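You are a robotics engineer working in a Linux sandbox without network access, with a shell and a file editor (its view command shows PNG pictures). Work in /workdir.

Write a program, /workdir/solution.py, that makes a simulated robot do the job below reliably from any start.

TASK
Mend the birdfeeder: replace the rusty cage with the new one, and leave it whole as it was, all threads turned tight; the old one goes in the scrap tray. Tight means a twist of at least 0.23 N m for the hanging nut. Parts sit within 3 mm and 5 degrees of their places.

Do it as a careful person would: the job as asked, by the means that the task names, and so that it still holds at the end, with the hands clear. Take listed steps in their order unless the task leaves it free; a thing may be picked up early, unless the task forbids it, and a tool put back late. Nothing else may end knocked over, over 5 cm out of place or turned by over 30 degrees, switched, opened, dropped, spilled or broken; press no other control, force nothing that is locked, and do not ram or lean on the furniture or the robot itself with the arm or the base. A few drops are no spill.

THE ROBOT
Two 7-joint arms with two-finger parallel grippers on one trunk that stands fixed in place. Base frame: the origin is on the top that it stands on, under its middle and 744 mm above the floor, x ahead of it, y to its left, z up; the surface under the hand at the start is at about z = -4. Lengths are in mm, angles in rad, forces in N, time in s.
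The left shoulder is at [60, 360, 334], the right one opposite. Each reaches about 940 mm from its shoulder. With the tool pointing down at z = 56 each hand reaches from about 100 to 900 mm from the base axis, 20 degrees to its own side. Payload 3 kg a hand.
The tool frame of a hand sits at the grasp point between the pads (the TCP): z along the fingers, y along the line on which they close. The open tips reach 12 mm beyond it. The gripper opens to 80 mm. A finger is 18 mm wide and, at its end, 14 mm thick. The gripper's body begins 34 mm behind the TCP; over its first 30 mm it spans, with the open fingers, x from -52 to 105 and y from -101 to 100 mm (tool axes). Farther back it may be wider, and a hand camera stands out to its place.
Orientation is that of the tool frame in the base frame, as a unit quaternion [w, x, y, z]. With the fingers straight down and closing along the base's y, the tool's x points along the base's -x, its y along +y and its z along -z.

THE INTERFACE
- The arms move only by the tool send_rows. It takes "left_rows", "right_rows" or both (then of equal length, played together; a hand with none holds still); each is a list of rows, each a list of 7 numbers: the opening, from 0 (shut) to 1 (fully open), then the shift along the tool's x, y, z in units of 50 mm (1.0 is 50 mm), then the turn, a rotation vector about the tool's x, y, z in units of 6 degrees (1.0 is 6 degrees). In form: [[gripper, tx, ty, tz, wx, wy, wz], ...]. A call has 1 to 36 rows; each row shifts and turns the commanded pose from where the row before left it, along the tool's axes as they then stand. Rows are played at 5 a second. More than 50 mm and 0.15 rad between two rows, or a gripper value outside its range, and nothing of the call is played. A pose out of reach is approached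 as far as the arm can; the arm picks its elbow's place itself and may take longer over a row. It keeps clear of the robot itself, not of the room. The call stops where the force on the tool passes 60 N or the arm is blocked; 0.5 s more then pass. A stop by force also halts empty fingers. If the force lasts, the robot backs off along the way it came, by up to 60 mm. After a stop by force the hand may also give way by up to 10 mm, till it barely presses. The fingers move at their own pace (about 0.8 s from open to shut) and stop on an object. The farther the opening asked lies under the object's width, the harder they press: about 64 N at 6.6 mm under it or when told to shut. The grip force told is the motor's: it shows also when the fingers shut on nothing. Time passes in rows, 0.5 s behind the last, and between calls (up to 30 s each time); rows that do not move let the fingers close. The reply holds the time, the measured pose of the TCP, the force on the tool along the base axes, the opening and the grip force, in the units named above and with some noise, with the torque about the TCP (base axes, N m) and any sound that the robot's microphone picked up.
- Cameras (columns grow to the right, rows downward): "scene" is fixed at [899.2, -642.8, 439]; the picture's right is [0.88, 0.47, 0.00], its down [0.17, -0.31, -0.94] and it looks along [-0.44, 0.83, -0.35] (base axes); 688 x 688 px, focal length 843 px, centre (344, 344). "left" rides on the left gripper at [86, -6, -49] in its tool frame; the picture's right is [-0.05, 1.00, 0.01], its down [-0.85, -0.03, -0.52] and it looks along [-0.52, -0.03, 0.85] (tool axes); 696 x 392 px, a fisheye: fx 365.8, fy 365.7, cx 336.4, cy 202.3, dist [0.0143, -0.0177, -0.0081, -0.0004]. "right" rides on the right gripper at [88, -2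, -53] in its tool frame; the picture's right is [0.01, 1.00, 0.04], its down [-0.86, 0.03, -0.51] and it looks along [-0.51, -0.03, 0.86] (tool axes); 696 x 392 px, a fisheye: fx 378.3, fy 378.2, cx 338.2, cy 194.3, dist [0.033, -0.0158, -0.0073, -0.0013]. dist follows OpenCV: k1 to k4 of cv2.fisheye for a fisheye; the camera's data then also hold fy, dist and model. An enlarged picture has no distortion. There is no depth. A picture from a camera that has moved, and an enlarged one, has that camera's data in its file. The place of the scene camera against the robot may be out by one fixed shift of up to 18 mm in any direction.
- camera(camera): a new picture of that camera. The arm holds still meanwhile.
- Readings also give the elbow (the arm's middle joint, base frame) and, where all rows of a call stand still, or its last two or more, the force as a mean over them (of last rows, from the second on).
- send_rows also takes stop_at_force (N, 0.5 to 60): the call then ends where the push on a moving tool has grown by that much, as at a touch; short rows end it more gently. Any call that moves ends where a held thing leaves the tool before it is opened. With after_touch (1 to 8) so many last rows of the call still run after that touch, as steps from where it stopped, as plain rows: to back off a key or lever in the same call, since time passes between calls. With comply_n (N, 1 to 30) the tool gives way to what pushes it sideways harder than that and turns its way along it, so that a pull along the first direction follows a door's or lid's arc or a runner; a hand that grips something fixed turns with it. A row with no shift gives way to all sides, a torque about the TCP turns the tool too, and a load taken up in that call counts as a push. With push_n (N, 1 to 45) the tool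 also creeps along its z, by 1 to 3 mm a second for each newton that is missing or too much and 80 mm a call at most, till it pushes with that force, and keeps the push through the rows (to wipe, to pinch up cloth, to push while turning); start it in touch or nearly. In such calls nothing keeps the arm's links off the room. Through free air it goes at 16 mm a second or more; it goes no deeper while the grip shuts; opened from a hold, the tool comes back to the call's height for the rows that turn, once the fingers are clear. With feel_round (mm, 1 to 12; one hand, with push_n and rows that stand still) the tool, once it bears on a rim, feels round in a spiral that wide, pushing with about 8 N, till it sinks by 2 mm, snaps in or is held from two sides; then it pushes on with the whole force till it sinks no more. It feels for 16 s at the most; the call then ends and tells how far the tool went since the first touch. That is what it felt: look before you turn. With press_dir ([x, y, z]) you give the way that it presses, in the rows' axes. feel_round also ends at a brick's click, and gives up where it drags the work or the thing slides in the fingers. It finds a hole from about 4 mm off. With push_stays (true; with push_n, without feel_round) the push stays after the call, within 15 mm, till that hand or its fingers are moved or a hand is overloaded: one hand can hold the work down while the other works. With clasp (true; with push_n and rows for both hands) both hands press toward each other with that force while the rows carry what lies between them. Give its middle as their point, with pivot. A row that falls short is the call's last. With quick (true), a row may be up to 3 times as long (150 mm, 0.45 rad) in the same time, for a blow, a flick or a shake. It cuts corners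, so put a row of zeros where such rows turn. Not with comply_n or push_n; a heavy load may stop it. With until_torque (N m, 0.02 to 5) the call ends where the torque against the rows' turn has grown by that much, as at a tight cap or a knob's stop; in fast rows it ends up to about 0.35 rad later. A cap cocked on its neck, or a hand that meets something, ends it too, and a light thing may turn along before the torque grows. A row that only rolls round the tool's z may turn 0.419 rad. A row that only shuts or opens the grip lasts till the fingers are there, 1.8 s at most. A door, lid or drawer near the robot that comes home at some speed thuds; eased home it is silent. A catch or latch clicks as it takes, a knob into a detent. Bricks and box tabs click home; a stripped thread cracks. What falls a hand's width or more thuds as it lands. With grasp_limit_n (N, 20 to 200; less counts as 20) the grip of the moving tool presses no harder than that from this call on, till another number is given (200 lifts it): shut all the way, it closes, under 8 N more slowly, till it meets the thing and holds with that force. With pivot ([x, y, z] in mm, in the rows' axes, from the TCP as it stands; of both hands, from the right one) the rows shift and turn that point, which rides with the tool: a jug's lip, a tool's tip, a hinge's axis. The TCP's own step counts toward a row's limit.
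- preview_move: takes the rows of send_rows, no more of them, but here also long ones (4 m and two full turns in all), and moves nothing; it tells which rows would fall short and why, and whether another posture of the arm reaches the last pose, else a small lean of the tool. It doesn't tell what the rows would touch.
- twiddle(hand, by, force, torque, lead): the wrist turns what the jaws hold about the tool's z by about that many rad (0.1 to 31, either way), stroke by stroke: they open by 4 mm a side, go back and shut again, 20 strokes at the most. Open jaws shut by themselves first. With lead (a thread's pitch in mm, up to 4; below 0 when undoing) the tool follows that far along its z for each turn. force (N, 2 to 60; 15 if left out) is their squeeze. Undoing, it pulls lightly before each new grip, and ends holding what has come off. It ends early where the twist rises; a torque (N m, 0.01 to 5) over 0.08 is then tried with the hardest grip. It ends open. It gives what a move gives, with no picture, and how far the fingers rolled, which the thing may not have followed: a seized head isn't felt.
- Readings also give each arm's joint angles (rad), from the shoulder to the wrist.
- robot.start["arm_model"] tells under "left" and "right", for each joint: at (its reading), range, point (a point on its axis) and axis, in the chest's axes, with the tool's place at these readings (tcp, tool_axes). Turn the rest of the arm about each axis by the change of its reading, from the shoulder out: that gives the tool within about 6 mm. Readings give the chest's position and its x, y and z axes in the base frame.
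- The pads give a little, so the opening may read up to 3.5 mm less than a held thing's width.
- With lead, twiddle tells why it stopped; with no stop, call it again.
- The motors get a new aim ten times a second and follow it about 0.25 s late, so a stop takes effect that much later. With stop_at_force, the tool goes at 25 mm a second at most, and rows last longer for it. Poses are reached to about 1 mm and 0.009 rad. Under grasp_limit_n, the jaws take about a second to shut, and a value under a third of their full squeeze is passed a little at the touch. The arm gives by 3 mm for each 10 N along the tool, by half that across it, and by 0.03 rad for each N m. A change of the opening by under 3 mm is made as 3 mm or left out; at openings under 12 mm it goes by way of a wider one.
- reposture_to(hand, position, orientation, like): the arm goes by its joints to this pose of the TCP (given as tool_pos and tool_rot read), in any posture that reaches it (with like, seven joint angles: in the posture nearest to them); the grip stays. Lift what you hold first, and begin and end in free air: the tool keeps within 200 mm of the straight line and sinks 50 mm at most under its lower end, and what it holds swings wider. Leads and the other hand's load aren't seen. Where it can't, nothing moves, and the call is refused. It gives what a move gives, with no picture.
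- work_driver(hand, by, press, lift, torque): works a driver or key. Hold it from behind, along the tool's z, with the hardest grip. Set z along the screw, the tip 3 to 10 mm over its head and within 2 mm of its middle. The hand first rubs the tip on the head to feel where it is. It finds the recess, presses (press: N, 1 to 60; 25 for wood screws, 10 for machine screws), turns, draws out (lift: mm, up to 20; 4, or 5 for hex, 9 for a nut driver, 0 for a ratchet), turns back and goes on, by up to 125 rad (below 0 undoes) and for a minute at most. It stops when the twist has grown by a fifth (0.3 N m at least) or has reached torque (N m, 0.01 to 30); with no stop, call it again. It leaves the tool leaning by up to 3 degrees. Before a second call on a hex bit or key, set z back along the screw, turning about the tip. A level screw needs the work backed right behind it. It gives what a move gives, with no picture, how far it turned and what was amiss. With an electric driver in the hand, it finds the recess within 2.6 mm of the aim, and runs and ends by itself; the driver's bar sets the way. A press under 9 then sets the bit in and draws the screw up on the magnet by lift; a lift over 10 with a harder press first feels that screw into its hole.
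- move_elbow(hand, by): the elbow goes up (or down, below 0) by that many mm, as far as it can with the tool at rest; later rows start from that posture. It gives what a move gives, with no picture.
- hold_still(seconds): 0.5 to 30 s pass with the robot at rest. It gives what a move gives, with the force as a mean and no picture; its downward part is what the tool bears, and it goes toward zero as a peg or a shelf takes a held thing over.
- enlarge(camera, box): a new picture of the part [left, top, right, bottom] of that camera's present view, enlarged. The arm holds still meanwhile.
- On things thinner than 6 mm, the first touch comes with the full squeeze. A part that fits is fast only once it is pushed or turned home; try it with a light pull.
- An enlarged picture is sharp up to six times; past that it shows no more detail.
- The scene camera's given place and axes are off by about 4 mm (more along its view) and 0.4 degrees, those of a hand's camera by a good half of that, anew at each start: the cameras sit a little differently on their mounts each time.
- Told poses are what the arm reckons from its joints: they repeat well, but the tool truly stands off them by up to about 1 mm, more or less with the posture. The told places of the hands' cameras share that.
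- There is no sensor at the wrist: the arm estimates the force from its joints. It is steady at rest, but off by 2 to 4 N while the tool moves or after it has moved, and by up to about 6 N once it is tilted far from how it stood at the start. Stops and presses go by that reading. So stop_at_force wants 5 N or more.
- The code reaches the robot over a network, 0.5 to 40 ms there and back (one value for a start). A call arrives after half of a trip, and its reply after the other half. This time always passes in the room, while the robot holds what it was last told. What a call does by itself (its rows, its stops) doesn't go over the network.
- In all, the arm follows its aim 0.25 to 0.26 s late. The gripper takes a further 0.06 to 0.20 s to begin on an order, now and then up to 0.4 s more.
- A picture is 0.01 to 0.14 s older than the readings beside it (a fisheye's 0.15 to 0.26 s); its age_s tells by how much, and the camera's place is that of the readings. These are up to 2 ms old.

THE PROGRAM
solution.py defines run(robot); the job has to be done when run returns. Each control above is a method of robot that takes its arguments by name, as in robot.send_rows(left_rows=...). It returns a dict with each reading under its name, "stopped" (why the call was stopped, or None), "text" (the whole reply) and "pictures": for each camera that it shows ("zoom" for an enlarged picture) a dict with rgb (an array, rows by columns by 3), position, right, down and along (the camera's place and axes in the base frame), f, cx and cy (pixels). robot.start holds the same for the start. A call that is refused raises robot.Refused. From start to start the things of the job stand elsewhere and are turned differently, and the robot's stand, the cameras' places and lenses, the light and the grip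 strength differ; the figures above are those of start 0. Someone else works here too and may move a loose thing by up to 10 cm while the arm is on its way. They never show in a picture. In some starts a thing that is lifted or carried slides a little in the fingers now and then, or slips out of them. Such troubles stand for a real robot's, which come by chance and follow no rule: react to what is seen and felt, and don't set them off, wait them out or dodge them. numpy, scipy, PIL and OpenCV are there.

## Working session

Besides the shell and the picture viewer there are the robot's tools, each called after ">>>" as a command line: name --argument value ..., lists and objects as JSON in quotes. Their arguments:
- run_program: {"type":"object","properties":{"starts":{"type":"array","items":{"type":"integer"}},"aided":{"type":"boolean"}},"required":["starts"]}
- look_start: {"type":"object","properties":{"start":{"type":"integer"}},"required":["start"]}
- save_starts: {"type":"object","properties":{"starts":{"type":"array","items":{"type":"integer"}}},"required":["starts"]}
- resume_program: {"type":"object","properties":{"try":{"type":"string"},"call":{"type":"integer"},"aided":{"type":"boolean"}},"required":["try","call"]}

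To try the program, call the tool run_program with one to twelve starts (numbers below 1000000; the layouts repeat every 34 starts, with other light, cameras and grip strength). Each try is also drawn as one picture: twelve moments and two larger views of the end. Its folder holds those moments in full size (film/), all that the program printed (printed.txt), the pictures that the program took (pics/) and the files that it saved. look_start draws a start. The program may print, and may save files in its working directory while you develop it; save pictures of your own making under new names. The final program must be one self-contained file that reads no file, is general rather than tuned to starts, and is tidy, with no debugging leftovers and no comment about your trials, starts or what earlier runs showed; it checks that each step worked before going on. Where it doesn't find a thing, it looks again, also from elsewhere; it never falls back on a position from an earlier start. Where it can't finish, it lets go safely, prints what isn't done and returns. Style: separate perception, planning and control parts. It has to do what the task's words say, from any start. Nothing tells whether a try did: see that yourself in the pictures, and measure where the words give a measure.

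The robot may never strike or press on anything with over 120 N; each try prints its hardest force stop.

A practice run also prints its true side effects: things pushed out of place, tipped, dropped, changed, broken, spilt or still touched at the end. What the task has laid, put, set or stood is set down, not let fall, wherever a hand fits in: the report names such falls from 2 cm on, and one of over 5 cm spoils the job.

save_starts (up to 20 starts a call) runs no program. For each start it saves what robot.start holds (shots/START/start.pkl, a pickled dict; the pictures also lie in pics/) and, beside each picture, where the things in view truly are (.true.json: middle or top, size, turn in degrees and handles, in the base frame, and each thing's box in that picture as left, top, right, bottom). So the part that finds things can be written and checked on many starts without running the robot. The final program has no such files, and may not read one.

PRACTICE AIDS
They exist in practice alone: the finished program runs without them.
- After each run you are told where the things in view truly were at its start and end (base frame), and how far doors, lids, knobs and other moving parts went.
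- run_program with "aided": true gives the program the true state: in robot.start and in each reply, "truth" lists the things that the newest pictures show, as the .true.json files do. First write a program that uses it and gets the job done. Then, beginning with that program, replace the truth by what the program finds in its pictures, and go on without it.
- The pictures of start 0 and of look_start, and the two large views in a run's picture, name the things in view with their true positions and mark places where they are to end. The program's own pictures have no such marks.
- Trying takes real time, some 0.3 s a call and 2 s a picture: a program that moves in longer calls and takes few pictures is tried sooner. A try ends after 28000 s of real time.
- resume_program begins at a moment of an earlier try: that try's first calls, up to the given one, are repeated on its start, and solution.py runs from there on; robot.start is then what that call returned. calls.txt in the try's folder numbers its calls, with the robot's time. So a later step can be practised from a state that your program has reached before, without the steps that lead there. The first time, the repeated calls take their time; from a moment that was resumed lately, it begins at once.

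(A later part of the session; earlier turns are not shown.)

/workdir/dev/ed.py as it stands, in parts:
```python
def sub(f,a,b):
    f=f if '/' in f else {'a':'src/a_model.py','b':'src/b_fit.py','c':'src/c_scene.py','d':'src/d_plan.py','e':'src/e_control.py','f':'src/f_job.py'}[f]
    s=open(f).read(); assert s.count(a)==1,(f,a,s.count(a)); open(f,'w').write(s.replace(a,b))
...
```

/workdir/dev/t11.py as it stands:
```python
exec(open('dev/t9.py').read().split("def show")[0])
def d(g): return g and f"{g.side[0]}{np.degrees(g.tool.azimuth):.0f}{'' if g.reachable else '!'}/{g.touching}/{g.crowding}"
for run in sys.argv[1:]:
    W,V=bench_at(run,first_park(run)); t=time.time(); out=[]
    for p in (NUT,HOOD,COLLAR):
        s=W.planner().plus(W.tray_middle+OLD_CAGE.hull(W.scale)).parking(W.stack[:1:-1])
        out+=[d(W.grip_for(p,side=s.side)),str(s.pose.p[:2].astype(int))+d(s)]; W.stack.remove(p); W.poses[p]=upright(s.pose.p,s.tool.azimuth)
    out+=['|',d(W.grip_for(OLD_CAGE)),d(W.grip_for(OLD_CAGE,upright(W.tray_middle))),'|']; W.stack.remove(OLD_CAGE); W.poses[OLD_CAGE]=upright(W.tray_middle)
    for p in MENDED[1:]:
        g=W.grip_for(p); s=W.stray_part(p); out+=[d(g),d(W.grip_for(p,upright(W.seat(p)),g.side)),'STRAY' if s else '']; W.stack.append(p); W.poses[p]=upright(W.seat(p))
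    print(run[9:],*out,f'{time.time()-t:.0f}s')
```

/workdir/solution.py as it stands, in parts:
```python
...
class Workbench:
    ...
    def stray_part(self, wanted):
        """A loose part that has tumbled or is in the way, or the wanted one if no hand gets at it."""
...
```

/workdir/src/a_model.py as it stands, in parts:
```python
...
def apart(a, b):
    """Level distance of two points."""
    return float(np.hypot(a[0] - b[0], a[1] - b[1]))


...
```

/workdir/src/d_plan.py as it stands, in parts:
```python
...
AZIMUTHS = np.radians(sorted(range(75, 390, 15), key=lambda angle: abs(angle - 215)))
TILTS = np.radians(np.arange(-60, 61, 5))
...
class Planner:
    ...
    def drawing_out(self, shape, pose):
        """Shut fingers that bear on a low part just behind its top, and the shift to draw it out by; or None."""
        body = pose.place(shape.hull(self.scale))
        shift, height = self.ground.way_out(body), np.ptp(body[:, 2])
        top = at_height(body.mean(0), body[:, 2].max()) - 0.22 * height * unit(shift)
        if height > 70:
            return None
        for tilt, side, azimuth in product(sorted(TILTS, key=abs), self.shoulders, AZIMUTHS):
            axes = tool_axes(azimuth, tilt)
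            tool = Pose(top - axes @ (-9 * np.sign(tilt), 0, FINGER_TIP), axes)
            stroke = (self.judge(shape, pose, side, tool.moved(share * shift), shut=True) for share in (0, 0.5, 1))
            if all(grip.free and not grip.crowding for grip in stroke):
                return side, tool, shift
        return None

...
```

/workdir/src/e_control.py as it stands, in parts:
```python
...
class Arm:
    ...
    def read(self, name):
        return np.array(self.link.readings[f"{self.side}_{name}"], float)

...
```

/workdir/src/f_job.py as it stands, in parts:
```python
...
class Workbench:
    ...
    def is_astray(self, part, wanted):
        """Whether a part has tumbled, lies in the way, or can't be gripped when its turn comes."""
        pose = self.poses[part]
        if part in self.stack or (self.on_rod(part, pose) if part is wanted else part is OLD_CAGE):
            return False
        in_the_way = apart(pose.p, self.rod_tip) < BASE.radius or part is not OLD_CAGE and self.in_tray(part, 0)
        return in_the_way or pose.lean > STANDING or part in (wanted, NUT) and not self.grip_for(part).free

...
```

```bash
cd /workdir && sed -n 1,330p src/f_job.py
```

```text
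# ======================================================================================
# The job
# ======================================================================================

AS_FOUND = (BASE, OLD_CAGE, COLLAR, HOOD, NUT)
MENDED = (BASE, NEW_CAGE, COLLAR, HOOD, NUT)
TIGHT = 0.23
GOOD_FIT = 0.45     # quality that confirms a part where it is expected,
NEW_FIT = 0.55      # that finds it elsewhere,
SURE_FIT = 0.7      # and that ends the search
MOST_TRIES = 8      # for each step
LOOK_DOWN = tool_axes(np.pi, 0.58)
OVERVIEWS = [{"left": (540, 290, 410), "right": (540, -130, 410)},
             {"left": (640, 150, 400), "right": (600, -300, 400)},
             {"left": (600, 350, 400), "right": (450, -20, 400)}]
ASIDE = {"left": (430, 340, 410), "right": (520, -330, 410)}


class Whereabouts(dict):
    """The poses of the parts that have been found and are not in a hand."""

    def __missing__(self, part):
        raise Trouble(f"the {part.name} is not to be seen")


class Workbench:
    """What is known of the things on the board, and the looks that keep it up to date."""

    def __init__(self, robot):
        link = Link(robot)
        self.arms = {side: Arm(link, side) for side in ("left", "right")}
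        self.scene, self.calibrated = SceneCamera(link), False
        self.stack = list(AS_FOUND)      # the parts that are together
        self.poses = Whereabouts()
        self.board = np.zeros(GRID.shape[:2], bool)
        self.scale = self.floor = self.tray = self.ground = None

    def hull(self, part):
        return self.poses[part].place(part.hull(self.scale))

    def known_points(self, without=()):
        points = [self.hull(part) for part in self.poses if part not in without]
        if self.tray is not None:
            points += [np.linspace(a, b, 14) for a, b in zip(np.linspace(*self.tray[:2], 14),
                                                             np.linspace(*self.tray[:1:-1], 14))]
        return np.vstack(points)

    def planner(self, without=(), hooded=False):
        """Plans among all things but some; if `hooded`, as if the hood were on already."""
        shoulders = {side: arm.shoulder for side, arm in self.arms.items()}
        planner = Planner(self.ground.plus(self.known_points(without)), shoulders, self.scale, self.poses[BASE].p)
        return planner.plus(self.seat(HOOD) + HOOD.hull(self.scale)) if hooded else planner

    @property
    def rod_tip(self):
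        return at_height(self.poses[BASE].p, self.floor + self.scale * BASE.height)

    @property
    def tray_middle(self):
        return at_height(self.tray.mean(0), self.floor + TRAY_FLOOR)

    def seat(self, part):
        return at_height(self.poses[BASE].p, self.floor + self.scale * part.seat)

    def goes_on_next(self, part):
        return any(order[:len(self.stack) + 1] == (*self.stack, part) for order in (AS_FOUND, MENDED))

    def on_rod(self, part, pose):
        return apart(pose.p, self.rod_tip) < part.section[0][0] + 5

    def in_tray(self, part, inset):
        middle = self.hull(part).mean(0)
        return cv2.pointPolygonTest(np.float32(self.tray[:, :2]), tuple(middle[:2]), True) > inset

    def grip_for(self, part, pose=None, side=None):
        """The best grip on a part, where it is or in another pose. The nut goes on after all the others."""
        pose = pose or self.poses[part]
        if self.on_rod(part, pose):
            planner = self.planner([part, *self.stack])
        else:
            planner = self.planner(MENDED[1:], hooded=True) if part is NUT else self.planner([part])
        return planner.working_grip(part, pose, side)

    def is_astray(self, part, wanted):
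        """Whether a part has tumbled, lies in the way, or can't be gripped when its turn comes."""
        pose = self.poses[part]
        if part in self.stack or (self.on_rod(part, pose) if part is wanted else part is OLD_CAGE):
            return False
        in_the_way = apart(pose.p, self.rod_tip) < BASE.radius or part is not OLD_CAGE and self.in_tray(part, 0)
        return in_the_way or pose.lean > STANDING or part in (wanted, NUT) and not self.grip_for(part).free

    def note(self, part, pose):
        if pose.lean < STANDING:
            pose = upright(pose.p, pose.yaw)
        if part in self.stack:
            for other in self.stack:
                old = self.poses[other]
                self.poses[other] = Pose(at_height(pose.p, old.p[2]), old.R)
        self.poses[part] = pose

    def note_feeder(self, point, scale):
        self.floor, self.scale = point[2], scale
        for part in self.stack:
            self.poses[part] = upright(point + scale * part.seat * UP)

    def cross(self, arm, goal):
        """Goes up and across, over everything, till it is at or above the goal; with a load, slowly."""
        points, pace = hand_points(arm.width), 20.0 if arm.held else 40.0
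        if arm.held:
            points = np.vstack([points, arm.hold.place(arm.held.hull(self.scale))])
        height = self.planner().ground.cruise_height(arm.tool, goal, points) if self.ground else goal.p[2]
        if apart(arm.tool.p, goal.p) < 15 and abs(arm.tool.azimuth - goal.azimuth) < 0.3:
            height = min(height, max(arm.tool.p[2], goal.p[2]))
        arm.rise_to(height, 0.7 * pace)
        arm.move(Pose(at_height(goal.p, max(height, goal.p[2])), goal.R), pace)

    def travel(self, arm, goal):
        """Crosses and comes down; a load feels its way, in case something has been put there."""
        self.cross(arm, goal)
        if arm.tool.p[2] > goal.p[2] + 1.5:
            if not arm.held:
                arm.move(goal, 20)
            elif arm.feel_to(goal, force=12):
                raise self.obstructed(arm)

    def obstructed(self, arm):
        """Marks the place under the held part as taken, and returns the trouble to report."""
        self.ground = self.ground.plus((arm.tool @ arm.hold).place(arm.held.hull(self.scale)))
        return Trouble(f"the {arm.held.name} met something above its place")

    def take_arm(self, side):
        """That arm, with the other one out of its way."""
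        for other, arm in self.arms.items():
            if other != side and apart(arm.tool.p, ASIDE[other]) > 10:
                self.travel(arm, Pose(np.array(ASIDE[other], float), LOOK_DOWN))
        return self.arms[side]

    def overview(self, places):
        for side, arm in sorted(self.arms.items(), key=lambda item: -apart(item[1].tool.p, ASIDE[item[0]])):
            self.travel(arm, Pose(np.array(places[side], float), LOOK_DOWN))
            arm.jaws(1.0)
        return [arm.picture() for arm in self.arms.values()]

    def survey(self):
        """Finds everything anew, from further places if need be."""
        views, workplace = [], min((arm.tool.p for arm in self.arms.values()), key=lambda point: point[2])
        for index, places in enumerate(OVERVIEWS):
            views += self.overview(places)
            missing = self.find_fixtures(views)
            if not missing and (not self.calibrated or self.find_parts(views, workplace, 40 * 3 ** index)):
                return
        if missing:
            raise Trouble(f"the {missing} is not to be seen")

    def stands_at(self, views, shape, pose):
        fit = fit_part(views, shape, pose, self.scale, likely(3, 2, yaw=0.1))
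        return fit.quality > GOOD_FIT and apart(fit.pose.p, pose.p) < 8

    def find_fixtures(self, views):
        """Notes where feeder, tray and board are; returns the name of one that the views don't show."""
        for view in views:
            view.leave_out([])
        shapes = (FEEDER, BASE.among(self.stack))
        if BASE not in self.poses:
            fit = find_standing(views, shapes[:1], np.linspace(0.88, 1.12, 7), 0.0)
            if fit is None or fit.quality < GOOD_FIT:
                return FEEDER.name
            self.note_feeder(fit.pose.p, fit.scale)
        elif not any(self.stands_at(views, shape, self.poses[BASE]) for shape in shapes):
            fit = find_standing(views, shapes, [self.scale], self.floor)
            if fit is None or fit.quality < GOOD_FIT:
                return FEEDER.name
            self.note(BASE, fit.pose)
        tray = find_tray(views, self.floor)
        if tray is None:
            return "scrap tray"
        bare = bare_board(views, self.floor, self.poses[BASE].p, self.board)
        if not bare.any():
            return "board"
        self.tray, self.board = tray, self.board | bare
        things = Ground(self.floor, bare, 0 * bare).plus(self.known_points()).heights > 0
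        self.ground = Ground(self.floor, bare, find_stand(self.board, bare | things))
        return None

    def find_parts(self, views, workplace, beyond):
        """Notes where the loose parts are, up to that far beyond the board; tells whether all were found."""
        loose = [part for part in (NEW_CAGE, OLD_CAGE, HOOD, COLLAR, NUT) if part not in self.stack]
        for part in loose:
            if part in self.poses and not self.stands_at(self.masked(views, part), part, self.poses[part]):
                del self.poses[part]
        region = (CELL * ndimage.distance_transform_edt(~self.board) < beyond) & (self.ground.heights < 2 * beyond)
        for part in loose:
            if part not in self.poses:
                places = likely_places(self.masked(views, part), part, self.scale, self.floor, region)
                self.find(part, places[:3] + [at_height(workplace, self.floor)])
        return all(part in self.poses for part in loose)

    def masked(self, views, part):
        """The views without the other parts, which might hide this one or be taken for it."""
        others = [other for other in self.poses if other is not part and (other is not BASE or part is HOOD)]
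        for view in views:
            view.leave_out(map(self.hull, others))
        return views

    def inspect(self, part, place):
        """Two close-ups, from above, of a place where the part may be; none if no hand gets there."""
        for arm in sorted(self.arms.values(), key=lambda arm: apart(arm.shoulder, place)):
            if tools := viewing_poses(arm.shoulder, arm.mount, place, self.rod_tip):
                self.take_arm(arm.side)
                for tool in tools:
                    self.cross(arm, tool)
                    yield arm.close_up(place + part.hull(self.scale), 15 + part.height / 2)
                return

    def close_fits(self, part, places):
        """Fits of a part on the rod, which it may have slid down, and then at these places."""
        if self.goes_on_next(part):
            views, seated = list(self.inspect(part, self.seat(part))), upright(self.seat(part) + 2 * UP)
            yield fit_part(views, part.among(self.stack), seated, self.scale, likely(3, 3, 0.06, 0.8))
        for place in places:
            views = self.masked(list(self.inspect(part, place)), part)
            if views and (fit := find_tumbled(views, part, self.scale, place)):
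                yield fit

    def find(self, part, places):
        """Notes a part where it shows best."""
        least = NEW_FIT
        for fit in self.close_fits(part, places):
            if fit.quality > least:
                least = fit.quality
                self.note(part, fit.pose)
            if least > SURE_FIT:
                break
        coming_off = OLD_CAGE in (*self.stack, part) and self.goes_on_next(part)
        if coming_off and part in self.poses and self.on_rod(part, self.poses[part]):
            self.stack.append(part)

    def look_at(self, arm, part, spread):
        """The pose of a part from a close-up of where it should be."""
        shape = part.among(self.stack) if part in self.stack else part
        fit = fit_part([arm.close_up(self.hull(part), 12)], shape, self.poses[part], self.scale, spread)
        if fit.quality < GOOD_FIT:
            self.forget(part)
            raise Trouble(f"the {part.name} is not where it should be")
        return fit.pose

    def forget(self, part):
        if part not in self.stack:
            del self.poses[part]

    def measure(self, arm, part, spread):
        """Looks at a part and notes its place."""
        pose = self.look_at(arm, part, spread)
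        self.note(part, pose)
        return pose

    def sight(self, arm, part, axes, turn=0.8):
        """Goes over a part with open fingers and measures its pose. The nut may have turned by `turn`."""
        pose, clear = self.poses[part], self.hull(part)[:, 2].max() + 25 + 40 * np.hypot(*axes[:2, 2])
        self.travel(arm, Pose(at_height(pose.along(self.scale * part.hold), clear), axes))
        spread = likely(5, 3, 0.12, 0.12) if pose.lean > STANDING else likely(5, 3, yaw=turn if part.ring else 0)
        return self.measure(arm, part, spread)

    def measure_rod_tip(self, arm):
        """Notes where the rod stands out of the hood, which has some play round it."""
        self.measure(arm, HOOD, likely(5, 2))
        view = arm.close_up(self.rod_tip[None], 15)
        fit = fit_part([view], ROD.among(self.stack), upright(self.seat(BASE)), self.scale, likely(1.5))
        if fit.quality < 0.3:
            raise Trouble("the rod's tip does not show")
        self.poses[BASE] = fit.pose

    def side_view(self, arm, points):
        """The scene camera's close-up of points just over the hood, or None if it can't see the hood."""
        hood = self.poses[HOOD]
        view = self.scene.close_up(self.hull(HOOD), 40, arm)
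        sideways = np.vstack([12 * view.pose.R[:, :2], np.zeros((3, 2))])
        fit = fit_part([view], HOOD.among(self.stack), hood, self.scale, sideways)
        if fit.quality < GOOD_FIT:
            return None
        self.scene.offset = self.scene.offset + hood.p - fit.pose.p
        return self.scene.close_up(points, 10, arm)

    def calibrate_cameras(self):
        """Measures the parts' size and how the cameras sit, by looking at the feeder from all sides."""
        arm = self.take_arm("right")
        azimuth = GRIP_AZIMUTHS["right"][0]
        top = self.sight(arm, NUT, tool_axes(azimuth, GRIP_TILT)).along(self.scale * NUT.height)
        brim = replace(HOOD, rims=HOOD.rims[:1], walls=()).among(self.stack)
        looks = [(azimuth, GRIP_TILT, -70), (azimuth, GRIP_TILT, 70)]
        looks += [(angle, 0, 0) for angle in np.linspace(*STROKE_SPAN, 3)]
        sightings = {HOOD: [], NUT: []}
        for angle, tilt, aside in looks:
            axes = tool_axes(angle, tilt)
            self.travel(arm, Pose(top + 30 * UP + aside * axes[:, 1], axes))
            for part, shape in ((HOOD, brim),) if aside else ((HOOD, brim), (NUT, NUT)):
                view = arm.close_up(self.hull(part), 14)
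                fit = fit_part([view], shape, self.poses[part], self.scale, likely(6, 4, yaw=0.1))
                if fit.quality > GOOD_FIT:
                    sightings[part].append((view, fit.pose.p))
        if len(sightings[HOOD]) < 4 or len(sightings[NUT]) < 2:
            raise Trouble("the feeder is not where it was")
        offset, factor, (hood, nut), miss = calibrate(sightings.values())
        if miss > 1.0:
            raise Trouble("the views of the feeder do not agree")
        arm.camera_offset = arm.camera_offset + offset
        nut = Pose(nut, self.poses[NUT].R)
        self.note_feeder(hood - factor * self.scale * HOOD.seat * UP, factor * self.scale)
        self.poses[NUT] = nut
        arm = self.take_arm("left")
        axes = tool_axes(GRIP_AZIMUTHS["left"][0], GRIP_TILT)
        self.travel(arm, Pose(top + 40 * UP, axes))
        fit = fit_part([arm.close_up(self.hull(HOOD), 10)], brim, self.poses[HOOD], self.scale, likely(4, 4))
        if fit.quality < GOOD_FIT or np.linalg.norm(fit.pose.p - hood) > 12:
            raise Trouble("the feeder is not where it was")
        arm.camera_offset = arm.camera_offset + (hood - fit.pose.p) @ axes
        self.calibrated = True


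class Job:
    def __init__(self, robot):
        self.bench = Workbench(robot)
        self.thread_length = None      # how far the nut rose till it was free
        self.scrapped = self.nut_tight = False

    # Carrying parts

    def pick(self, part, grip):
        """Takes a part and lifts it a little; returns the arm."""
```

```bash
cd /workdir && sed -n 331,640p src/f_job.py
```

```text
        bench, scale = self.bench, self.bench.scale
        arm = bench.take_arm(grip.side)
        arm.jaws(min(1.0, (scale * part.waist + FINGER_ROOM) / 80))
        bench.poses[part] = grip.pose
        pose = bench.sight(arm, part, grip.tool.R, turn=0.3)
        tool = grip_pose(part, pose, scale, swing(grip.pose.R[:, 2], pose.R[:, 2]) @ grip.tool.R)
        arm.move(Pose(at_height(tool.p, arm.tool.p[2]), tool.R))
        if arm.feel_to(tool) and arm.tool.p[2] > tool.p[2] + 2:
            bench.forget(part)
            raise Trouble(f"the hand met something on its way to the {part.name}")
        if apart(bench.look_at(arm, part, likely(2, 0.2, yaw=0.05)).p, pose.p) > 3:
            raise Trouble(f"the {part.name} has been moved")
        arm.jaws(0.0)
        if abs(arm.width - scale * part.waist) > 5:
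            bench.forget(part)
            raise Trouble(f"the fingers did not close on the {part.name}")
        arm.held, arm.hold = part, arm.tool.inverse() @ bench.poses.pop(part)
        if part in bench.stack:
            bench.stack.remove(part)
        arm.rise_to(tool.p[2] + 12, 2.5)
        return arm

    def check_hold(self, arm, from_side):
        """Measures how the part sits in the fingers; tells whether it could."""
        part, scale, guess = arm.held, self.bench.scale, arm.tool @ arm.hold
        points = guess.place(part.hull(scale))
        views = [arm.close_up(points, 10), self.bench.side_view(arm, points) if from_side else None]
        fits = [fit_part([view for view in views if view], part, guess, scale, likely_in_grip(arm.tool, slide, swivel))
                for slide, swivel in ((1.5, 0.03), (6, 0.03), (6, 0.15))]
        fit = next(fit for fit in fits if fit.quality > max(other.quality for other in fits) - 0.04)
        if fit.quality > GOOD_FIT:
            arm.hold = arm.tool.inverse() @ fit.pose
        return fit.quality > GOOD_FIT

    def lower(self, arm, axes, point, entry):
        """Lowers the held part from the entry height till it bears; returns how far above the point."""
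        onto_rod = apart(point, self.bench.rod_tip) < 10
        self.bench.travel(arm, placing_pose(axes, arm.hold, at_height(point, entry + 15)))
        if not self.check_hold(arm, onto_rod and arm.held is NUT) and onto_rod:
            raise Trouble(f"the {arm.held.name} does not show well in the fingers")
        goal = placing_pose(arm.tool.R, arm.hold, point)
        arm.move(goal.moved(UP * (entry - point[2] + 10)), 10)
        if not arm.feel_to(goal.moved(UP * (entry - point[2] - 6)), 1.5, 6) and entry > point[2] + 20:
            arm.feel_to(goal.moved(12 * UP), 4, 8)
        for _ in range(2):
            if arm.tool.p[2] > goal.p[2] + 0.7:
                arm.feel_to(goal.moved(-6 * UP), 1.0, 6)
        return arm.tool.p[2] - goal.p[2]

    def let_go(self, arm):
        """Opens the fingers, rises and returns the pose that the part has settled in."""
        part, pose = arm.held, arm.tool @ arm.hold
        self.bench.poses[part] = upright(pose.p, pose.yaw)
        arm.release()
        return self.bench.measure(arm, part, likely(2, 2, 0.03, 0.1))

    def set_down(self, arm, spot):
        if self.lower(arm, spot.tool.R, spot.pose.p, spot.pose.p[2]) > 6:
            raise self.bench.obstructed(arm)
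        self.let_go(arm)

    def put_aside(self, arm):
        """Sets the held part on the board, as upright as the hand can turn it."""
        self.check_hold(arm, False)
        goal = self.bench.planner(hooded=arm.held is NUT).setting_down(arm.held, arm.side, arm.hold)
        if goal is None:
            raise Trouble(f"there is no room for the {arm.held.name}")
        self.bench.travel(arm, goal.moved(12 * UP))
        arm.feel_to(goal.moved(-14 * UP), 1.0, 6)
        arm.release()

    def free_hands(self):
        """After a step has gone wrong: puts aside what is still held, and opens the fingers."""
        for arm in self.bench.arms.values():
            if arm.held:
                self.put_aside(arm)
            elif arm.opening == 0:
                arm.release()

    # The steps

    def recover(self, part):
        """Carries a stray part to a free place, or else draws it out; tells whether a hand got at it."""
        planner, pose = self.bench.planner([part]), self.bench.poses[part]
        if grip := planner.rescue_grip(part, pose):
            self.put_aside(self.pick(part, grip))
        elif stroke := planner.drawing_out(part, pose):
            self.draw_out(part, *stroke)
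        else:
            return False
        return True

    def draw_out(self, part, side, tool, shift):
        arm = self.bench.take_arm(side)
        arm.jaws(0.0)
        self.bench.travel(arm, tool.moved(12 * UP))
        self.bench.forget(part)
        arm.feel_to(tool.moved(-8 * UP), 1.0, 5)
        arm.feel_to(arm.tool.moved(shift), 3.0, 25)
        arm.release()

    def park(self, part):
        """Takes the top part off the feeder and stands it on the board."""
        bench = self.bench
        spot = bench.planner().plus(bench.tray_middle + OLD_CAGE.hull(bench.scale)).parking(bench.stack[:1:-1])
        if spot is None:
            raise Trouble(f"there is no room for the {part.name}")
        arm = self.pick(part, bench.grip_for(part, side=spot.side))
        if part is NUT:
            self.check_nut_free(arm)
        self.set_down(arm, spot)

    def check_nut_free(self, arm):
        """If the feeder has come up with the nut, sets it down again."""
        bench = self.bench
        if bench.look_at(arm, HOOD, likely(2, 8, 0.02)).p[2] > bench.seat(HOOD)[2] + 3:
            arm.feel_to(arm.tool.moved(-13 * UP), 1.0, 6)
            bench.stack.append(NUT)
            self.thread_length = None
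            self.let_go(arm)
            raise Trouble("the hanging nut is still on its thread")

    def scrap(self, part):
        """Stands the part in the middle of the scrap tray."""
        bench = self.bench
        self.set_down(self.pick(part, bench.grip_for(part)), bench.grip_for(part, upright(bench.tray_middle)))
        self.scrapped = True

    def put_over_rod(self, arm, axes, seat):
        """Lowers the held part over the rod to its seat; if it catches, tries a little to each side."""
        entry = self.bench.rod_tip[2] - self.bench.scale * arm.held.section[0][1]
        for offset in ((0, 0, 0), (2, 0, 0), (-2, 0, 0), (0, 2, 0), (0, -2, 0)):
            short = self.lower(arm, axes, seat + offset, entry)
            if short < -4:
                raise Trouble(f"the {arm.held.name} has missed the rod")
            if short < min(2.5, entry - seat[2] - 1.2):
                return
        raise Trouble(f"the {arm.held.name} does not go down to its seat")

    def leave_on_rod(self, arm, seat):
        part, pose = arm.held, self.let_go(arm)
        if abs(pose.p[2] - seat[2]) > 3 or pose.lean > 0.09:
            raise Trouble(f"the {part.name} does not sit right")
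        self.bench.stack.append(part)

    def fit_on(self, part):
        """Puts the next part on the rod."""
        bench = self.bench
        grip = bench.grip_for(part)
        axes = bench.grip_for(part, upright(bench.seat(part)), grip.side).tool.R
        if not bench.on_rod(part, grip.pose):
            bench.sight(bench.take_arm(grip.side), BASE, axes)
        arm = self.pick(part, grip)
        self.put_over_rod(arm, axes, bench.seat(part))
        self.leave_on_rod(arm, bench.seat(part))

    def start_nut(self, part):
        """Sets the nut on the rod's tip and gives it its first half turn."""
        bench = self.bench
        arm = self.pick(part, bench.grip_for(part))
        axes = tool_axes(threading_azimuth(np.array(bench.scene.optics["position"]), bench.rod_tip))
        bench.travel(arm, placing_pose(axes, arm.hold, bench.rod_tip + 25 * UP))
        bench.measure_rod_tip(arm)
        seat = bench.seat(NUT) + self.thread_length * UP
        self.put_over_rod(arm, axes, seat)
        with arm.pressing(8):
            arm.play(arm.roll_rows(np.pi, 0.3), push_n=8)
        self.leave_on_rod(arm, seat)

    def grip_eye(self, azimuth):
        """Grips the nut's eye with the wrist near that azimuth; returns the nut's height over its seat."""
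        bench = self.bench
        arm = bench.take_arm("right")
        arm.jaws(0.55)
        expected = stroke_azimuth(bench.poses[NUT], azimuth)
        if apart(arm.tool.p, bench.poses[NUT].p) < 10:
            arm.rise_to(bench.poses[NUT].p[2] + bench.scale * NUT.height + 25, 20)
            arm.play(arm.roll_rows(arm.tool.azimuth - expected))
        nut = bench.sight(arm, NUT, tool_axes(expected))
        grip = Pose(nut.along(bench.scale * NUT_SHOULDER + FINGER_TIP + 1), tool_axes(stroke_azimuth(nut, azimuth)))
        if arm.feel_to(grip) and arm.tool.p[2] > grip.p[2] + 3:
            raise Trouble("the hand met something on its way to the nut's eye")
        arm.jaws(0.0)
        if not 2 < arm.width < 9:
            raise Trouble("the fingers did not close on the nut's eye")
        return nut.p[2] - bench.seat(NUT)[2]

    def release_eye(self, arm):
        arm.jaws(0.55)
        self.bench.poses[NUT] = upright(self.bench.poses[NUT].p, arm.tool.azimuth)

    def undo_nut(self, _):
        """Half a turn at a time, till the nut rises no more. Bearing down keeps the feeder from turning."""
        arm, gaps = self.bench.arms["right"], []
        while len(gaps) < 4 or gaps[-1] < 3 * THREAD_PITCH or gaps[-1] - gaps[-4] > 0.7 * THREAD_PITCH:
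            if len(gaps) > 24 or len(gaps) > 6 and gaps[-1] - gaps[-7] < THREAD_PITCH:
                raise Trouble("the hanging nut does not come up its thread")
            gaps.append(self.grip_eye(STROKE_SPAN[0] + 0.9))
            force = 45 if gaps[-1] < 1.2 else 10
            with arm.pressing(force):
                arm.play(arm.roll_rows(arm.tool.azimuth - STROKE_SPAN[1], 0.2 if force > 10 else 0.4), push_n=force)
            self.release_eye(arm)
        self.thread_length = np.mean(gaps[-2:])

    def tighten_nut(self, _):
        """Half a turn at a time; near the seat in small steps, till the wrist feels that it is tight."""
        arm, gaps, torques = self.bench.arms["right"], [], []
        while len(gaps) < 26:
            gaps.append(self.grip_eye(STROKE_SPAN[1] - 0.9))
            stalled = len(gaps) > 3 and gaps[-4] - gaps[-1] < 0.7 * THREAD_PITCH
            if gaps[-1] > 1.7 and not stalled:
                with arm.pressing(10):
                    arm.play(arm.roll_rows(arm.tool.azimuth - STROKE_SPAN[0]), push_n=10)
            else:
                with arm.pressing(45):
                    while arm.tool.azimuth > STROKE_SPAN[0] and not is_tight(torques):
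                        arm.play(arm.roll_rows(0.12), push_n=45)
                        torques.append(arm.read("wrist_torque")[2])
            self.release_eye(arm)
            if is_tight(torques):
                self.nut_tight = True
                arm.rise_to(arm.tool.p[2] + 45, 10)
                return
        raise Trouble("the hanging nut does not get tight")

    def steps_left(self):
        """What is still to be done, in its order: the words for each step, its method and its part."""
        stack, steps = self.bench.stack, []
        if OLD_CAGE in stack:
            if NUT in stack and self.thread_length is None:
                steps.append(("undo the {}", self.undo_nut, NUT))
            steps += [("take the {} off", self.park, part) for part in stack[:1:-1]]
        if not self.scrapped:
            steps.append(("put the {} in the scrap tray", self.scrap, OLD_CAGE))
        steps += [("put the {} on", self.start_nut if part is NUT else self.fit_on, part)
                  for part in MENDED[1 if OLD_CAGE in stack else len(stack):]]
        if not self.nut_tight:
            steps.append(("tighten the {}", self.tighten_nut, NUT))
        return steps

    def advance(self):
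        """Looks the work over and does the next thing; tells whether there was anything left to do."""
        bench = self.bench
        self.free_hands()
        bench.survey()
        if OLD_CAGE in bench.poses and not bench.in_tray(OLD_CAGE, 15):
            self.scrapped = False
        if not self.steps_left():
            return False
        _, step, part = self.steps_left()[0]
        strays = [other for other in bench.poses if bench.is_astray(other, part)]
        if not bench.calibrated:
            bench.calibrate_cameras()
        elif not any(map(self.recover, strays)):
            if part not in strays:
                step(part)
            elif bench.stack[-1] is HOOD:      # its brim keeps the hands off the part
                self.park(HOOD)
            else:
                bench.forget(part)
                raise Trouble(f"no hand gets at the {part.name}")
        return True

    def withdraw(self):
        """Empties the hands and takes them out of the way."""
        self.free_hands()
        for side in self.bench.arms:
            self.bench.take_arm(side)


def is_tight(torques):
    """Whether the wrist's noisy readings show a twist well over what the nut needs.

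    The first readings, from the freely running nut, give their zero. A weaker twist, at which
    the whole feeder turns along, has to show in more readings.
    """
    zero = np.clip(np.mean(torques[:20]), -0.15, 0.15) if len(torques) >= 20 else 0.1
    return any(len(torques) >= count and np.median(torques[-count:]) - zero > TIGHT + margin
               for count, margin in ((3, 0.3), (9, 0.17), (25, 0.06)))


def run(robot):
    job, tries = Job(robot), Counter()
    while tries[len(job.steps_left())] < MOST_TRIES:
        tries[len(job.steps_left())] += 1
        try:
            if not job.advance():
                print("The feeder is mended.")
                return
        except Trouble as trouble:
            print(f"Trouble: {trouble}.")
    try:
        job.withdraw()
    except Trouble as trouble:
        print(f"Trouble: {trouble}.")
    undone = [words.format(part.name) for words, _, part in job.steps_left()]
    print("Not done:", "; ".join(undone) or "the last look over the work")
```

```bash
cd /workdir && cat dev/harness.py dev/drops.py dev/mk.sh dev/ed.py; echo ------; cat dev/t9.py
```

```text
# ---- development harness (logging only) ----
import pickle, traceback, builtins, time as _time
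np.set_printoptions(precision=1, suppress=True, linewidth=200)
_S = dict(n=0, t=0.0, T={}, fits=0)
def log(*a):
    with open('log.txt', 'a') as f: builtins.print(f"[{_S['n']} {_S['t']:.0f}]", *a, file=f)
def _dump(x):
    with open('notes.pkl', 'ab') as f: pickle.dump(x, f)
_NAMES = {'feeder': 'feeder base', 'rod': 'feeder base', 'collar': 'green collar', 'hood': 'green hood'}
_call = Link.call
def _c(self, name, **kw):
    _S['n'] += 1
    r = _call(self, name, **kw); _S['t'] = self.readings['time']
    if r.get('pictures'):
        t = r.get('truth') or []; t = t['things'] if isinstance(t, dict) else t
        for x in t:
            o = _S['T'].get(x['name'])
            if o and 'centre' in x and apart(o['centre'], x['centre']) > 4: log('   truth', x['name'], o['centre'], '->', x['centre'], 'tilt', x['tilt'])
            _S['T'][x['name']] = x
        for p in r['pictures'].values(): p['call'] = _S['n']; p['T'] = dict(_S['T'])
    else:
        side = 'left' if 'left_rows' in kw else 'right'; R = self.readings
        opts = {k: v for k, v in kw.items() if 'rows' not in k}
        with open('moves.txt', 'a') as f:
            builtins.print(_S['n'], _S['t'], side, len(kw.get(side + '_rows', [])), opts, *[list(np.round(R[f'{side}_{k}'], 2).tolist()) for k in ('tool_pos', 'wrist_force', 'wrist_torque')], R[side + '_grip_width'], R[side + '_grip_force'], r['stopped'], file=f)
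        extra = [l for l in r['text'].split('\n') if l and not l.startswith(('left', 'right', 'chest', 'time', 'done', 'played')) and 'as much as was asked' not in l]
        if extra: log('   text', extra)
    return r
Link.call = _c
_fit = fit_part
def fit_part(views, shape, guess, scale, spread, scale_spread=0.0):
    F = _fit(views, shape, guess, scale, spread, scale_spread)
    if not _S.get('quiet') and views: _note(F, views, shape, guess, spread)
    return F
_tumbled = find_tumbled
def find_tumbled(views, shape, scale, place):
    _S['quiet'] = True; F = _tumbled(views, shape, scale, place); _S['quiet'] = False
    log('   tumbled at', place)
    _note(F or Fit(upright(place), scale, 0, 0), views, shape, upright(place), None)
    return F
def _note(F, views, shape, guess, spread):
    _S['fits'] += 1
    t = views[-1].data.get('T', {}).get(_NAMES.get(shape.name, shape.name)); e = ''
    if t:
        c = F.pose.along(F.scale * (BASE.height if shape.name == 'feeder' else shape.height) / 2)
        e = f"err {c - t['centre']} tilt {t['tilt']}" + (f" yaw {(np.degrees(F.pose.yaw) - t['yaw'] + 90) % 180 - 90:.0f} by {views[-1].data['T']['feeder base']['yaw']}" if shape.ring else '')
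    log(f"   fit{_S['fits']} {shape.name} v{len(views)} {F.pose.p} lean {np.degrees(F.pose.lean):.1f} q {F.quality:.2f} {e}")
    _dump(dict(i=_S['fits'], shape=dict(shape.__dict__), guess=(guess.p, guess.R), pose=(F.pose.p, F.pose.R), scale=F.scale, q=F.quality, spread=spread,
               views=[dict(data={k: x for k, x in v.data.items() if k != 'rgb'}, eye=v.pose.p, hand=(v.hand[0].p, v.hand[0].R, v.hand[1]), clear=None if v.clear.all() else cv2.imencode('.png', np.uint8(v.clear))[1]) for v in views]))
def _wrap(owner, name, say=True):
    f = getattr(owner, name) if owner else globals()[name]
    def g(*a, **k):
        if owner and say: log('>', name, *[x.name for x in a if isinstance(x, Shape)])
        try: r = f(*a, **k)
        except Trouble as e:
            log('!', name, repr(e)); raise
        if isinstance(r, (float, np.floating)): log('<', name, round(float(r), 2))
        elif isinstance(r, Grip): log('<', name, r.side, r.tool.p, f'az {np.degrees(r.tool.azimuth):.0f} tilt {np.degrees(np.arcsin(r.tool.R[2, 0])):.0f} reach {r.reachable} touch {r.touching} crowd {r.crowding}')
        elif name == 'setting_down' and r: log('<', name, r.p, f'az {np.degrees(r.azimuth):.0f} tilt {np.degrees(np.arcsin(r.R[2, 0])):.0f} lean {np.degrees((r @ a[3]).lean):.0f}')
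        elif name == 'drawing_out': log('<', name, r and (r[0], r[1].p, round(np.degrees(r[1].azimuth)), round(np.degrees(np.arcsin(r[1].R[2, 0]))), r[2]))
        elif name == 'likely_places': log('<', name, *[p[:2].round() for p in r[:5]])
        elif name == 'calibrate': log('<', name, r[0], round(r[1], 4), r[2].ravel(), round(r[3], 2), _S['T'].get('feeder base'))
        return r
    if owner: setattr(owner, name, g)
    else: globals()[name] = g
for _n in ('survey', 'calibrate_cameras', 'find'): _wrap(Workbench, _n)
for _n in ('rescue_grip', 'setting_down', 'working_grip', 'drawing_out'): _wrap(Planner, _n, False)
for _n, _f in list(vars(Job).items()):
    if callable(_f) and not _n.startswith('_') and _n not in ('release_eye', 'steps_left', 'free_hands', 'advance'): _wrap(Job, _n)
for _n in ('calibrate', 'likely_places'): _wrap(None, _n)
_run = run
def run(robot):
    try: _run(robot)
    except Exception:
        log(traceback.format_exc()); builtins.print('FAILED', traceback.format_exc()[-200:])
    log('END cpu', round(_time.process_time()))
# usage: drops.py start:part@carry/phase/fraction,... ; writes dev/inject.py   (part: n h c o w; carry = n-th pick of it; phase: u(p) x(across) d(own))
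import sys, pickle
P={}
for a in sys.argv[1:]:
    k,l=a.split(':'); st=pickle.load(open(f'shots/{k}/start.pkl','rb'))
    P[round(st['left_tool_pos'][0]),round(st['left_tool_pos'][1])]=[(dict(n='hanging nut',h='hood',c='collar',o='rusty cage',w='new cage')[x[0]],int(x[1]),x[2],float(x[3:])) for x in l.split(',')]
open('dev/inject.py','w').write('''
# ---- development only: opens the fingers on purpose, to practise picking up ----
_PLANS = %r
_D = dict(plan=[], picks=Counter())
_pick, _move, _run2 = Job.pick, Arm.move, run
def _p(self, part, grip):
    arm = _pick(self, part, grip); _D['picks'][part.name] += not _D.get('rescue'); return arm
Job.pick = _p
_stand = Job.recover
def _s(self, part):
    _D['rescue'] = True
    try: return _stand(self, part)
    finally: _D['rescue'] = False
Job.recover = _s
def _m(self, goal, step=40.0):
    d = goal.p - self.tool.p
    phase = 'x' if apart(goal.p, self.tool.p) > 40 else 'u' if d[2] > 14 else 'd' if d[2] < -3 else ''
    for item in _D['plan']:
        if self.held and not _D.get('rescue') and item[:3] == (self.held.name, _D['picks'][self.held.name], phase):
            _D['plan'].remove(item)
            _move(self, between(self.tool, goal, [item[3]])[0], step)
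            log('INJECT', item, (self.tool @ self.hold).p)
            self.link.call('send_rows', **{self.side + '_rows': [[(self.width + 8) / 80] + [0.0] * 6] * 3})
            self.play([self.row()] * 3)
    _move(self, goal, step)
Arm.move = _m
_feel = Arm.feel_to
def _ft(self, goal, step=5.0, force=10.0):
    if force == 12 and any(i[:3] == (self.held.name, _D['picks'][self.held.name], 'd') for i in _D['plan']) and not _D.get('rescue'): _m(self, goal)
    return _feel(self, goal, step, force)
Arm.feel_to = _ft
def run(robot):
    x, y = robot.start['left_tool_pos'][:2]
    _D['plan'] = next((list(v) for k, v in _PLANS.items() if abs(k[0] - x) + abs(k[1] - y) < 1.6), [])
    _run2(robot)
''' % P)
cd /workdir; python3 - "$@" <<'P'
import glob,sys
parts=[open(f).read().strip('\n') for f in sorted(glob.glob('src/[a-z]_*.py'))+sys.argv[1:]]
open('solution.py','w').write('\n\n\n'.join(parts)+'\n')
P
python3 -c "import solution" && wc -l solution.py
def sub(f,a,b):
    f=f if '/' in f else {'a':'src/a_model.py','b':'src/b_fit.py','c':'src/c_scene.py','d':'src/d_plan.py','e':'src/e_control.py','f':'src/f_job.py'}[f]
    s=open(f).read(); assert s.count(a)==1,(f,a,s.count(a)); open(f,'w').write(s.replace(a,b))
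def cut(f,a,b,new):
    """Replace from a up to (not including) b; b None = end."""
    f=f if '/' in f else {'a':'src/a_model.py','b':'src/b_fit.py','c':'src/c_scene.py','d':'src/d_plan.py','e':'src/e_control.py','f':'src/f_job.py'}[f]
    s=open(f).read(); assert s.count(a)==1,(f,a,s.count(a)); i=s.index(a); j=len(s) if b is None else s.index(b,i)
    open(f,'w').write(s[:i]+new+s[j:])
------
exec(open('dev/pv.py').read())
import types,re
def bench_at(run, i):
    N=notes(run); n=N[i]; V=nviews(n); T=n['views'][-1]['data']['T']; k=int(run.split('start')[1])%34
    W=Workbench(types.SimpleNamespace(start=pickle.load(open(f'shots/{k}/start.pkl','rb'))))
    W.note_feeder(tpose(T,'feeder base').p+UP*.5,n['scale']); W.poses[NEW_CAGE]=tpose(T,'new cage')
    W.tray=find_tray(V,W.floor); V0=nviews(N[first_park(run)]); b0=bare_board(V0,W.floor,W.poses[BASE].p,W.board); W.bare=bare_board(V,W.floor,W.poses[BASE].p,b0); W.board=b0|W.bare
    W.ground=Ground(W.floor,W.bare,find_stand(W.board,W.board|(Ground(W.floor,W.bare,0*b0).plus(W.known_points()).heights>0)))
    return W,V
def first_park(run):
    L=open(f'runs/{run}/log.txt').read(); return int(re.findall(r'fit(\d+) feeder v',L[:L.index('> park')])[-1])
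def show(W,spots=()):
    g=W.ground(); im=np.dstack([np.clip(g.heights,0,255)+60*(g.heights>0),g.bare*160,0*g.heights]).clip(0,255).astype(np.uint8)
    im=cv2.resize(im,None,fx=2,fy=2,interpolation=0)
    for p,r in spots: c=(p-GRID[0,0])/2; cv2.circle(im,(int(c[1]),int(c[0])),int(r/2),(255,255,255),1)
    return im
if __name__=='__main__':
    ims=[];R=sys.argv[1:]
    for run in R:
        W,V=bench_at(run,first_park(run)); g=W.ground().plus(W.tray_middle+OLD_CAGE.hull(W.scale)); S=[]; parts=[NUT,HOOD,COLLAR]; t=time.time()
        for j,p in enumerate(parts):
            s=plan_parking(g,W.shoulders,parts[j:],W.scale,W.poses[BASE].p)
            if s: S.append((s.point,p.radius*W.scale)); g=g.plus(s.point+p.hull(W.scale))
            print(run if j==0 else '',s and (s.point[:2].tolist(),s.side[0],round(np.degrees(Pose(0,s.axes).azimuth))),end='')
        print(f' {time.time()-t:.1f}s'); ims.append(show(W,S))
    mont(ims,min(4,len(R)),600 if len(R)<3 else 305,labels=R)
```

```bash
cd /workdir && python3 - <<'P'
exec(open('dev/ed.py').read())
sub('dev/t11.py','W.stray_part(p)','W.is_astray(p,p)')
sub('f','MOST_TRIES = 8      # for each step','MOST_TRIES = 12     # for each step')
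sub('d','''        for tilt, side, azimuth in product(sorted(TILTS, key=abs), self.shoulders, AZIMUTHS):
''','''        sides = sorted(self.shoulders, key=lambda side: apart(self.shoulders[side], top))
        for tilt, side, azimuth in product(sorted(TILTS, key=abs), sides, AZIMUTHS):
''')
P
sh dev/mk.sh && timeout 550 python3 dev/t11.py 013_start{0,3,4,5,6,8} 014_start{1,2,9,10,11,12,13,14,15,16,17} | sed 's#/0/0##g' | cut -c1-220
```

```text
1708 solution.py
0 r180 [572 -80]r285 l220 [536 220]l220 r125 [ 576 -180]r125 | r125 r125 | l200 l220  r125 r125  l220 l220  r285 r180  0s
3 r180 [480   0]r270 l220 [648 264]l220 r125 [564  -4]r125 | r125 r125 | l220 l220  r125 r125  l220 l220  r270 r180  0s
4 r180 [488 -60]r225 l220 [660 224]l220 r125 [ 572 -104]r145 | r125 r125 | l220 l220  r145 r125  l220 l220  r225 r180  0s
5 r180 [ 628 -140]r285 l220 [612 148]l200 l220 [488 112]l180 | r125 r125 | l220 l220  l220 l220  l220 l220  r285 r180  0s
6 r180 [600 -36]r285 l220 [588 272]l220 r125 [ 592 -124]r145 | r125 r125 | l220 l220  r145 r125  l220 l220  r285 r180  0s
8 r180 [540 -84]r285 l220 [576 236]l220 r125 [ 584 -160]r145 | r125 r125 | l220 l220  r145 r125  l220 l220  r285 r180  0s
1 r180 [556 -76]r270 r125 [ 596 -180]r125 r125 [612 -52]r165 | r125 r125 | l220 l220  r165 r125  r125 r125  r270 r180  1s
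2 r180 [532 -24]r300 l220 [588 224]l180 r125 [ 500 -100]r125 | r125 r125 | l220 l220  r125 r125  l220 l220  r300 r180  0s
9 r180 [532 -56]r285 l220 [604 224]l220 r125 [608 -32]r125 | r125 r125 | l220 l220  r125 r125  l220 l220  r285 r180  0s
10 r180 [ 540 -116]r270 l220 [640 160]l200 r125 [ 552 -204]r125 | r125 r125 | l220 l220  r125 r125  l220 l220  r270 r180  0s
11 r180 [ 588 -168]r285 l220 [612 144]l220 r125 [ 612 -240]r125 | r125 r125 | l220 l220  r125 r125  l220 l220  r285 r180  0s
12 r180 [448  60]r225 r125 [548 -24]r125 l220 [612 404]l180 | r125 r125 | l220 l220  l180 l220  r125 r125  r225 r180  1s
13 r180 [ 528 -100]r270 l220 [568 220]l220 r125 [ 604 -136]r125 | r125 r125 | l220 l220  r125 r125  l220 l220  r270 r180  0s
14 r180 [532 -12]r285 l220 [628 232]l220 r125 [604  20]r125 | r125 r125 | l220 l220  l220 l220  l220 l220  r285 r180  0s
15 r180 [ 600 -128]r285 l220 [616 164]l160 l220 [500 128]l200 | r125 r125 | l220 l220  l200 l220  l220 l220  r285 r180  0s
16 r180 [556 -68]r270 l220 [620 152]l160 r125 [ 536 -152]r125 | r125 r125 | l220 l220  r125 r125  l220 l220  r270 r180  0s
17 r180 [560 -32]r285 l220 [576 356]l200 r125 [ 608 -100]r125 | r125 r125 | l220 l220  r125 r125  l200 l220  r285 r180  0s
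```

```bash
cd /workdir && python3 dev/drops.py 0:n1x.3,c1x.5,w1x.5 1:n1x.7,o1x.5,c2x.6 3:c1x.25,o1x.9,n2u.9 4:n1x.15,w1x.85,c2d.5 6:n1d.3,o1x.3,h2u.9 8:c1d.4,w1u.8,h2d.5,n2x.5 9:n1x.5,c2x.85,h2x.8 && sh dev/mk.sh dev/harness.py dev/inject.py
```

```text
1822 solution.py
```

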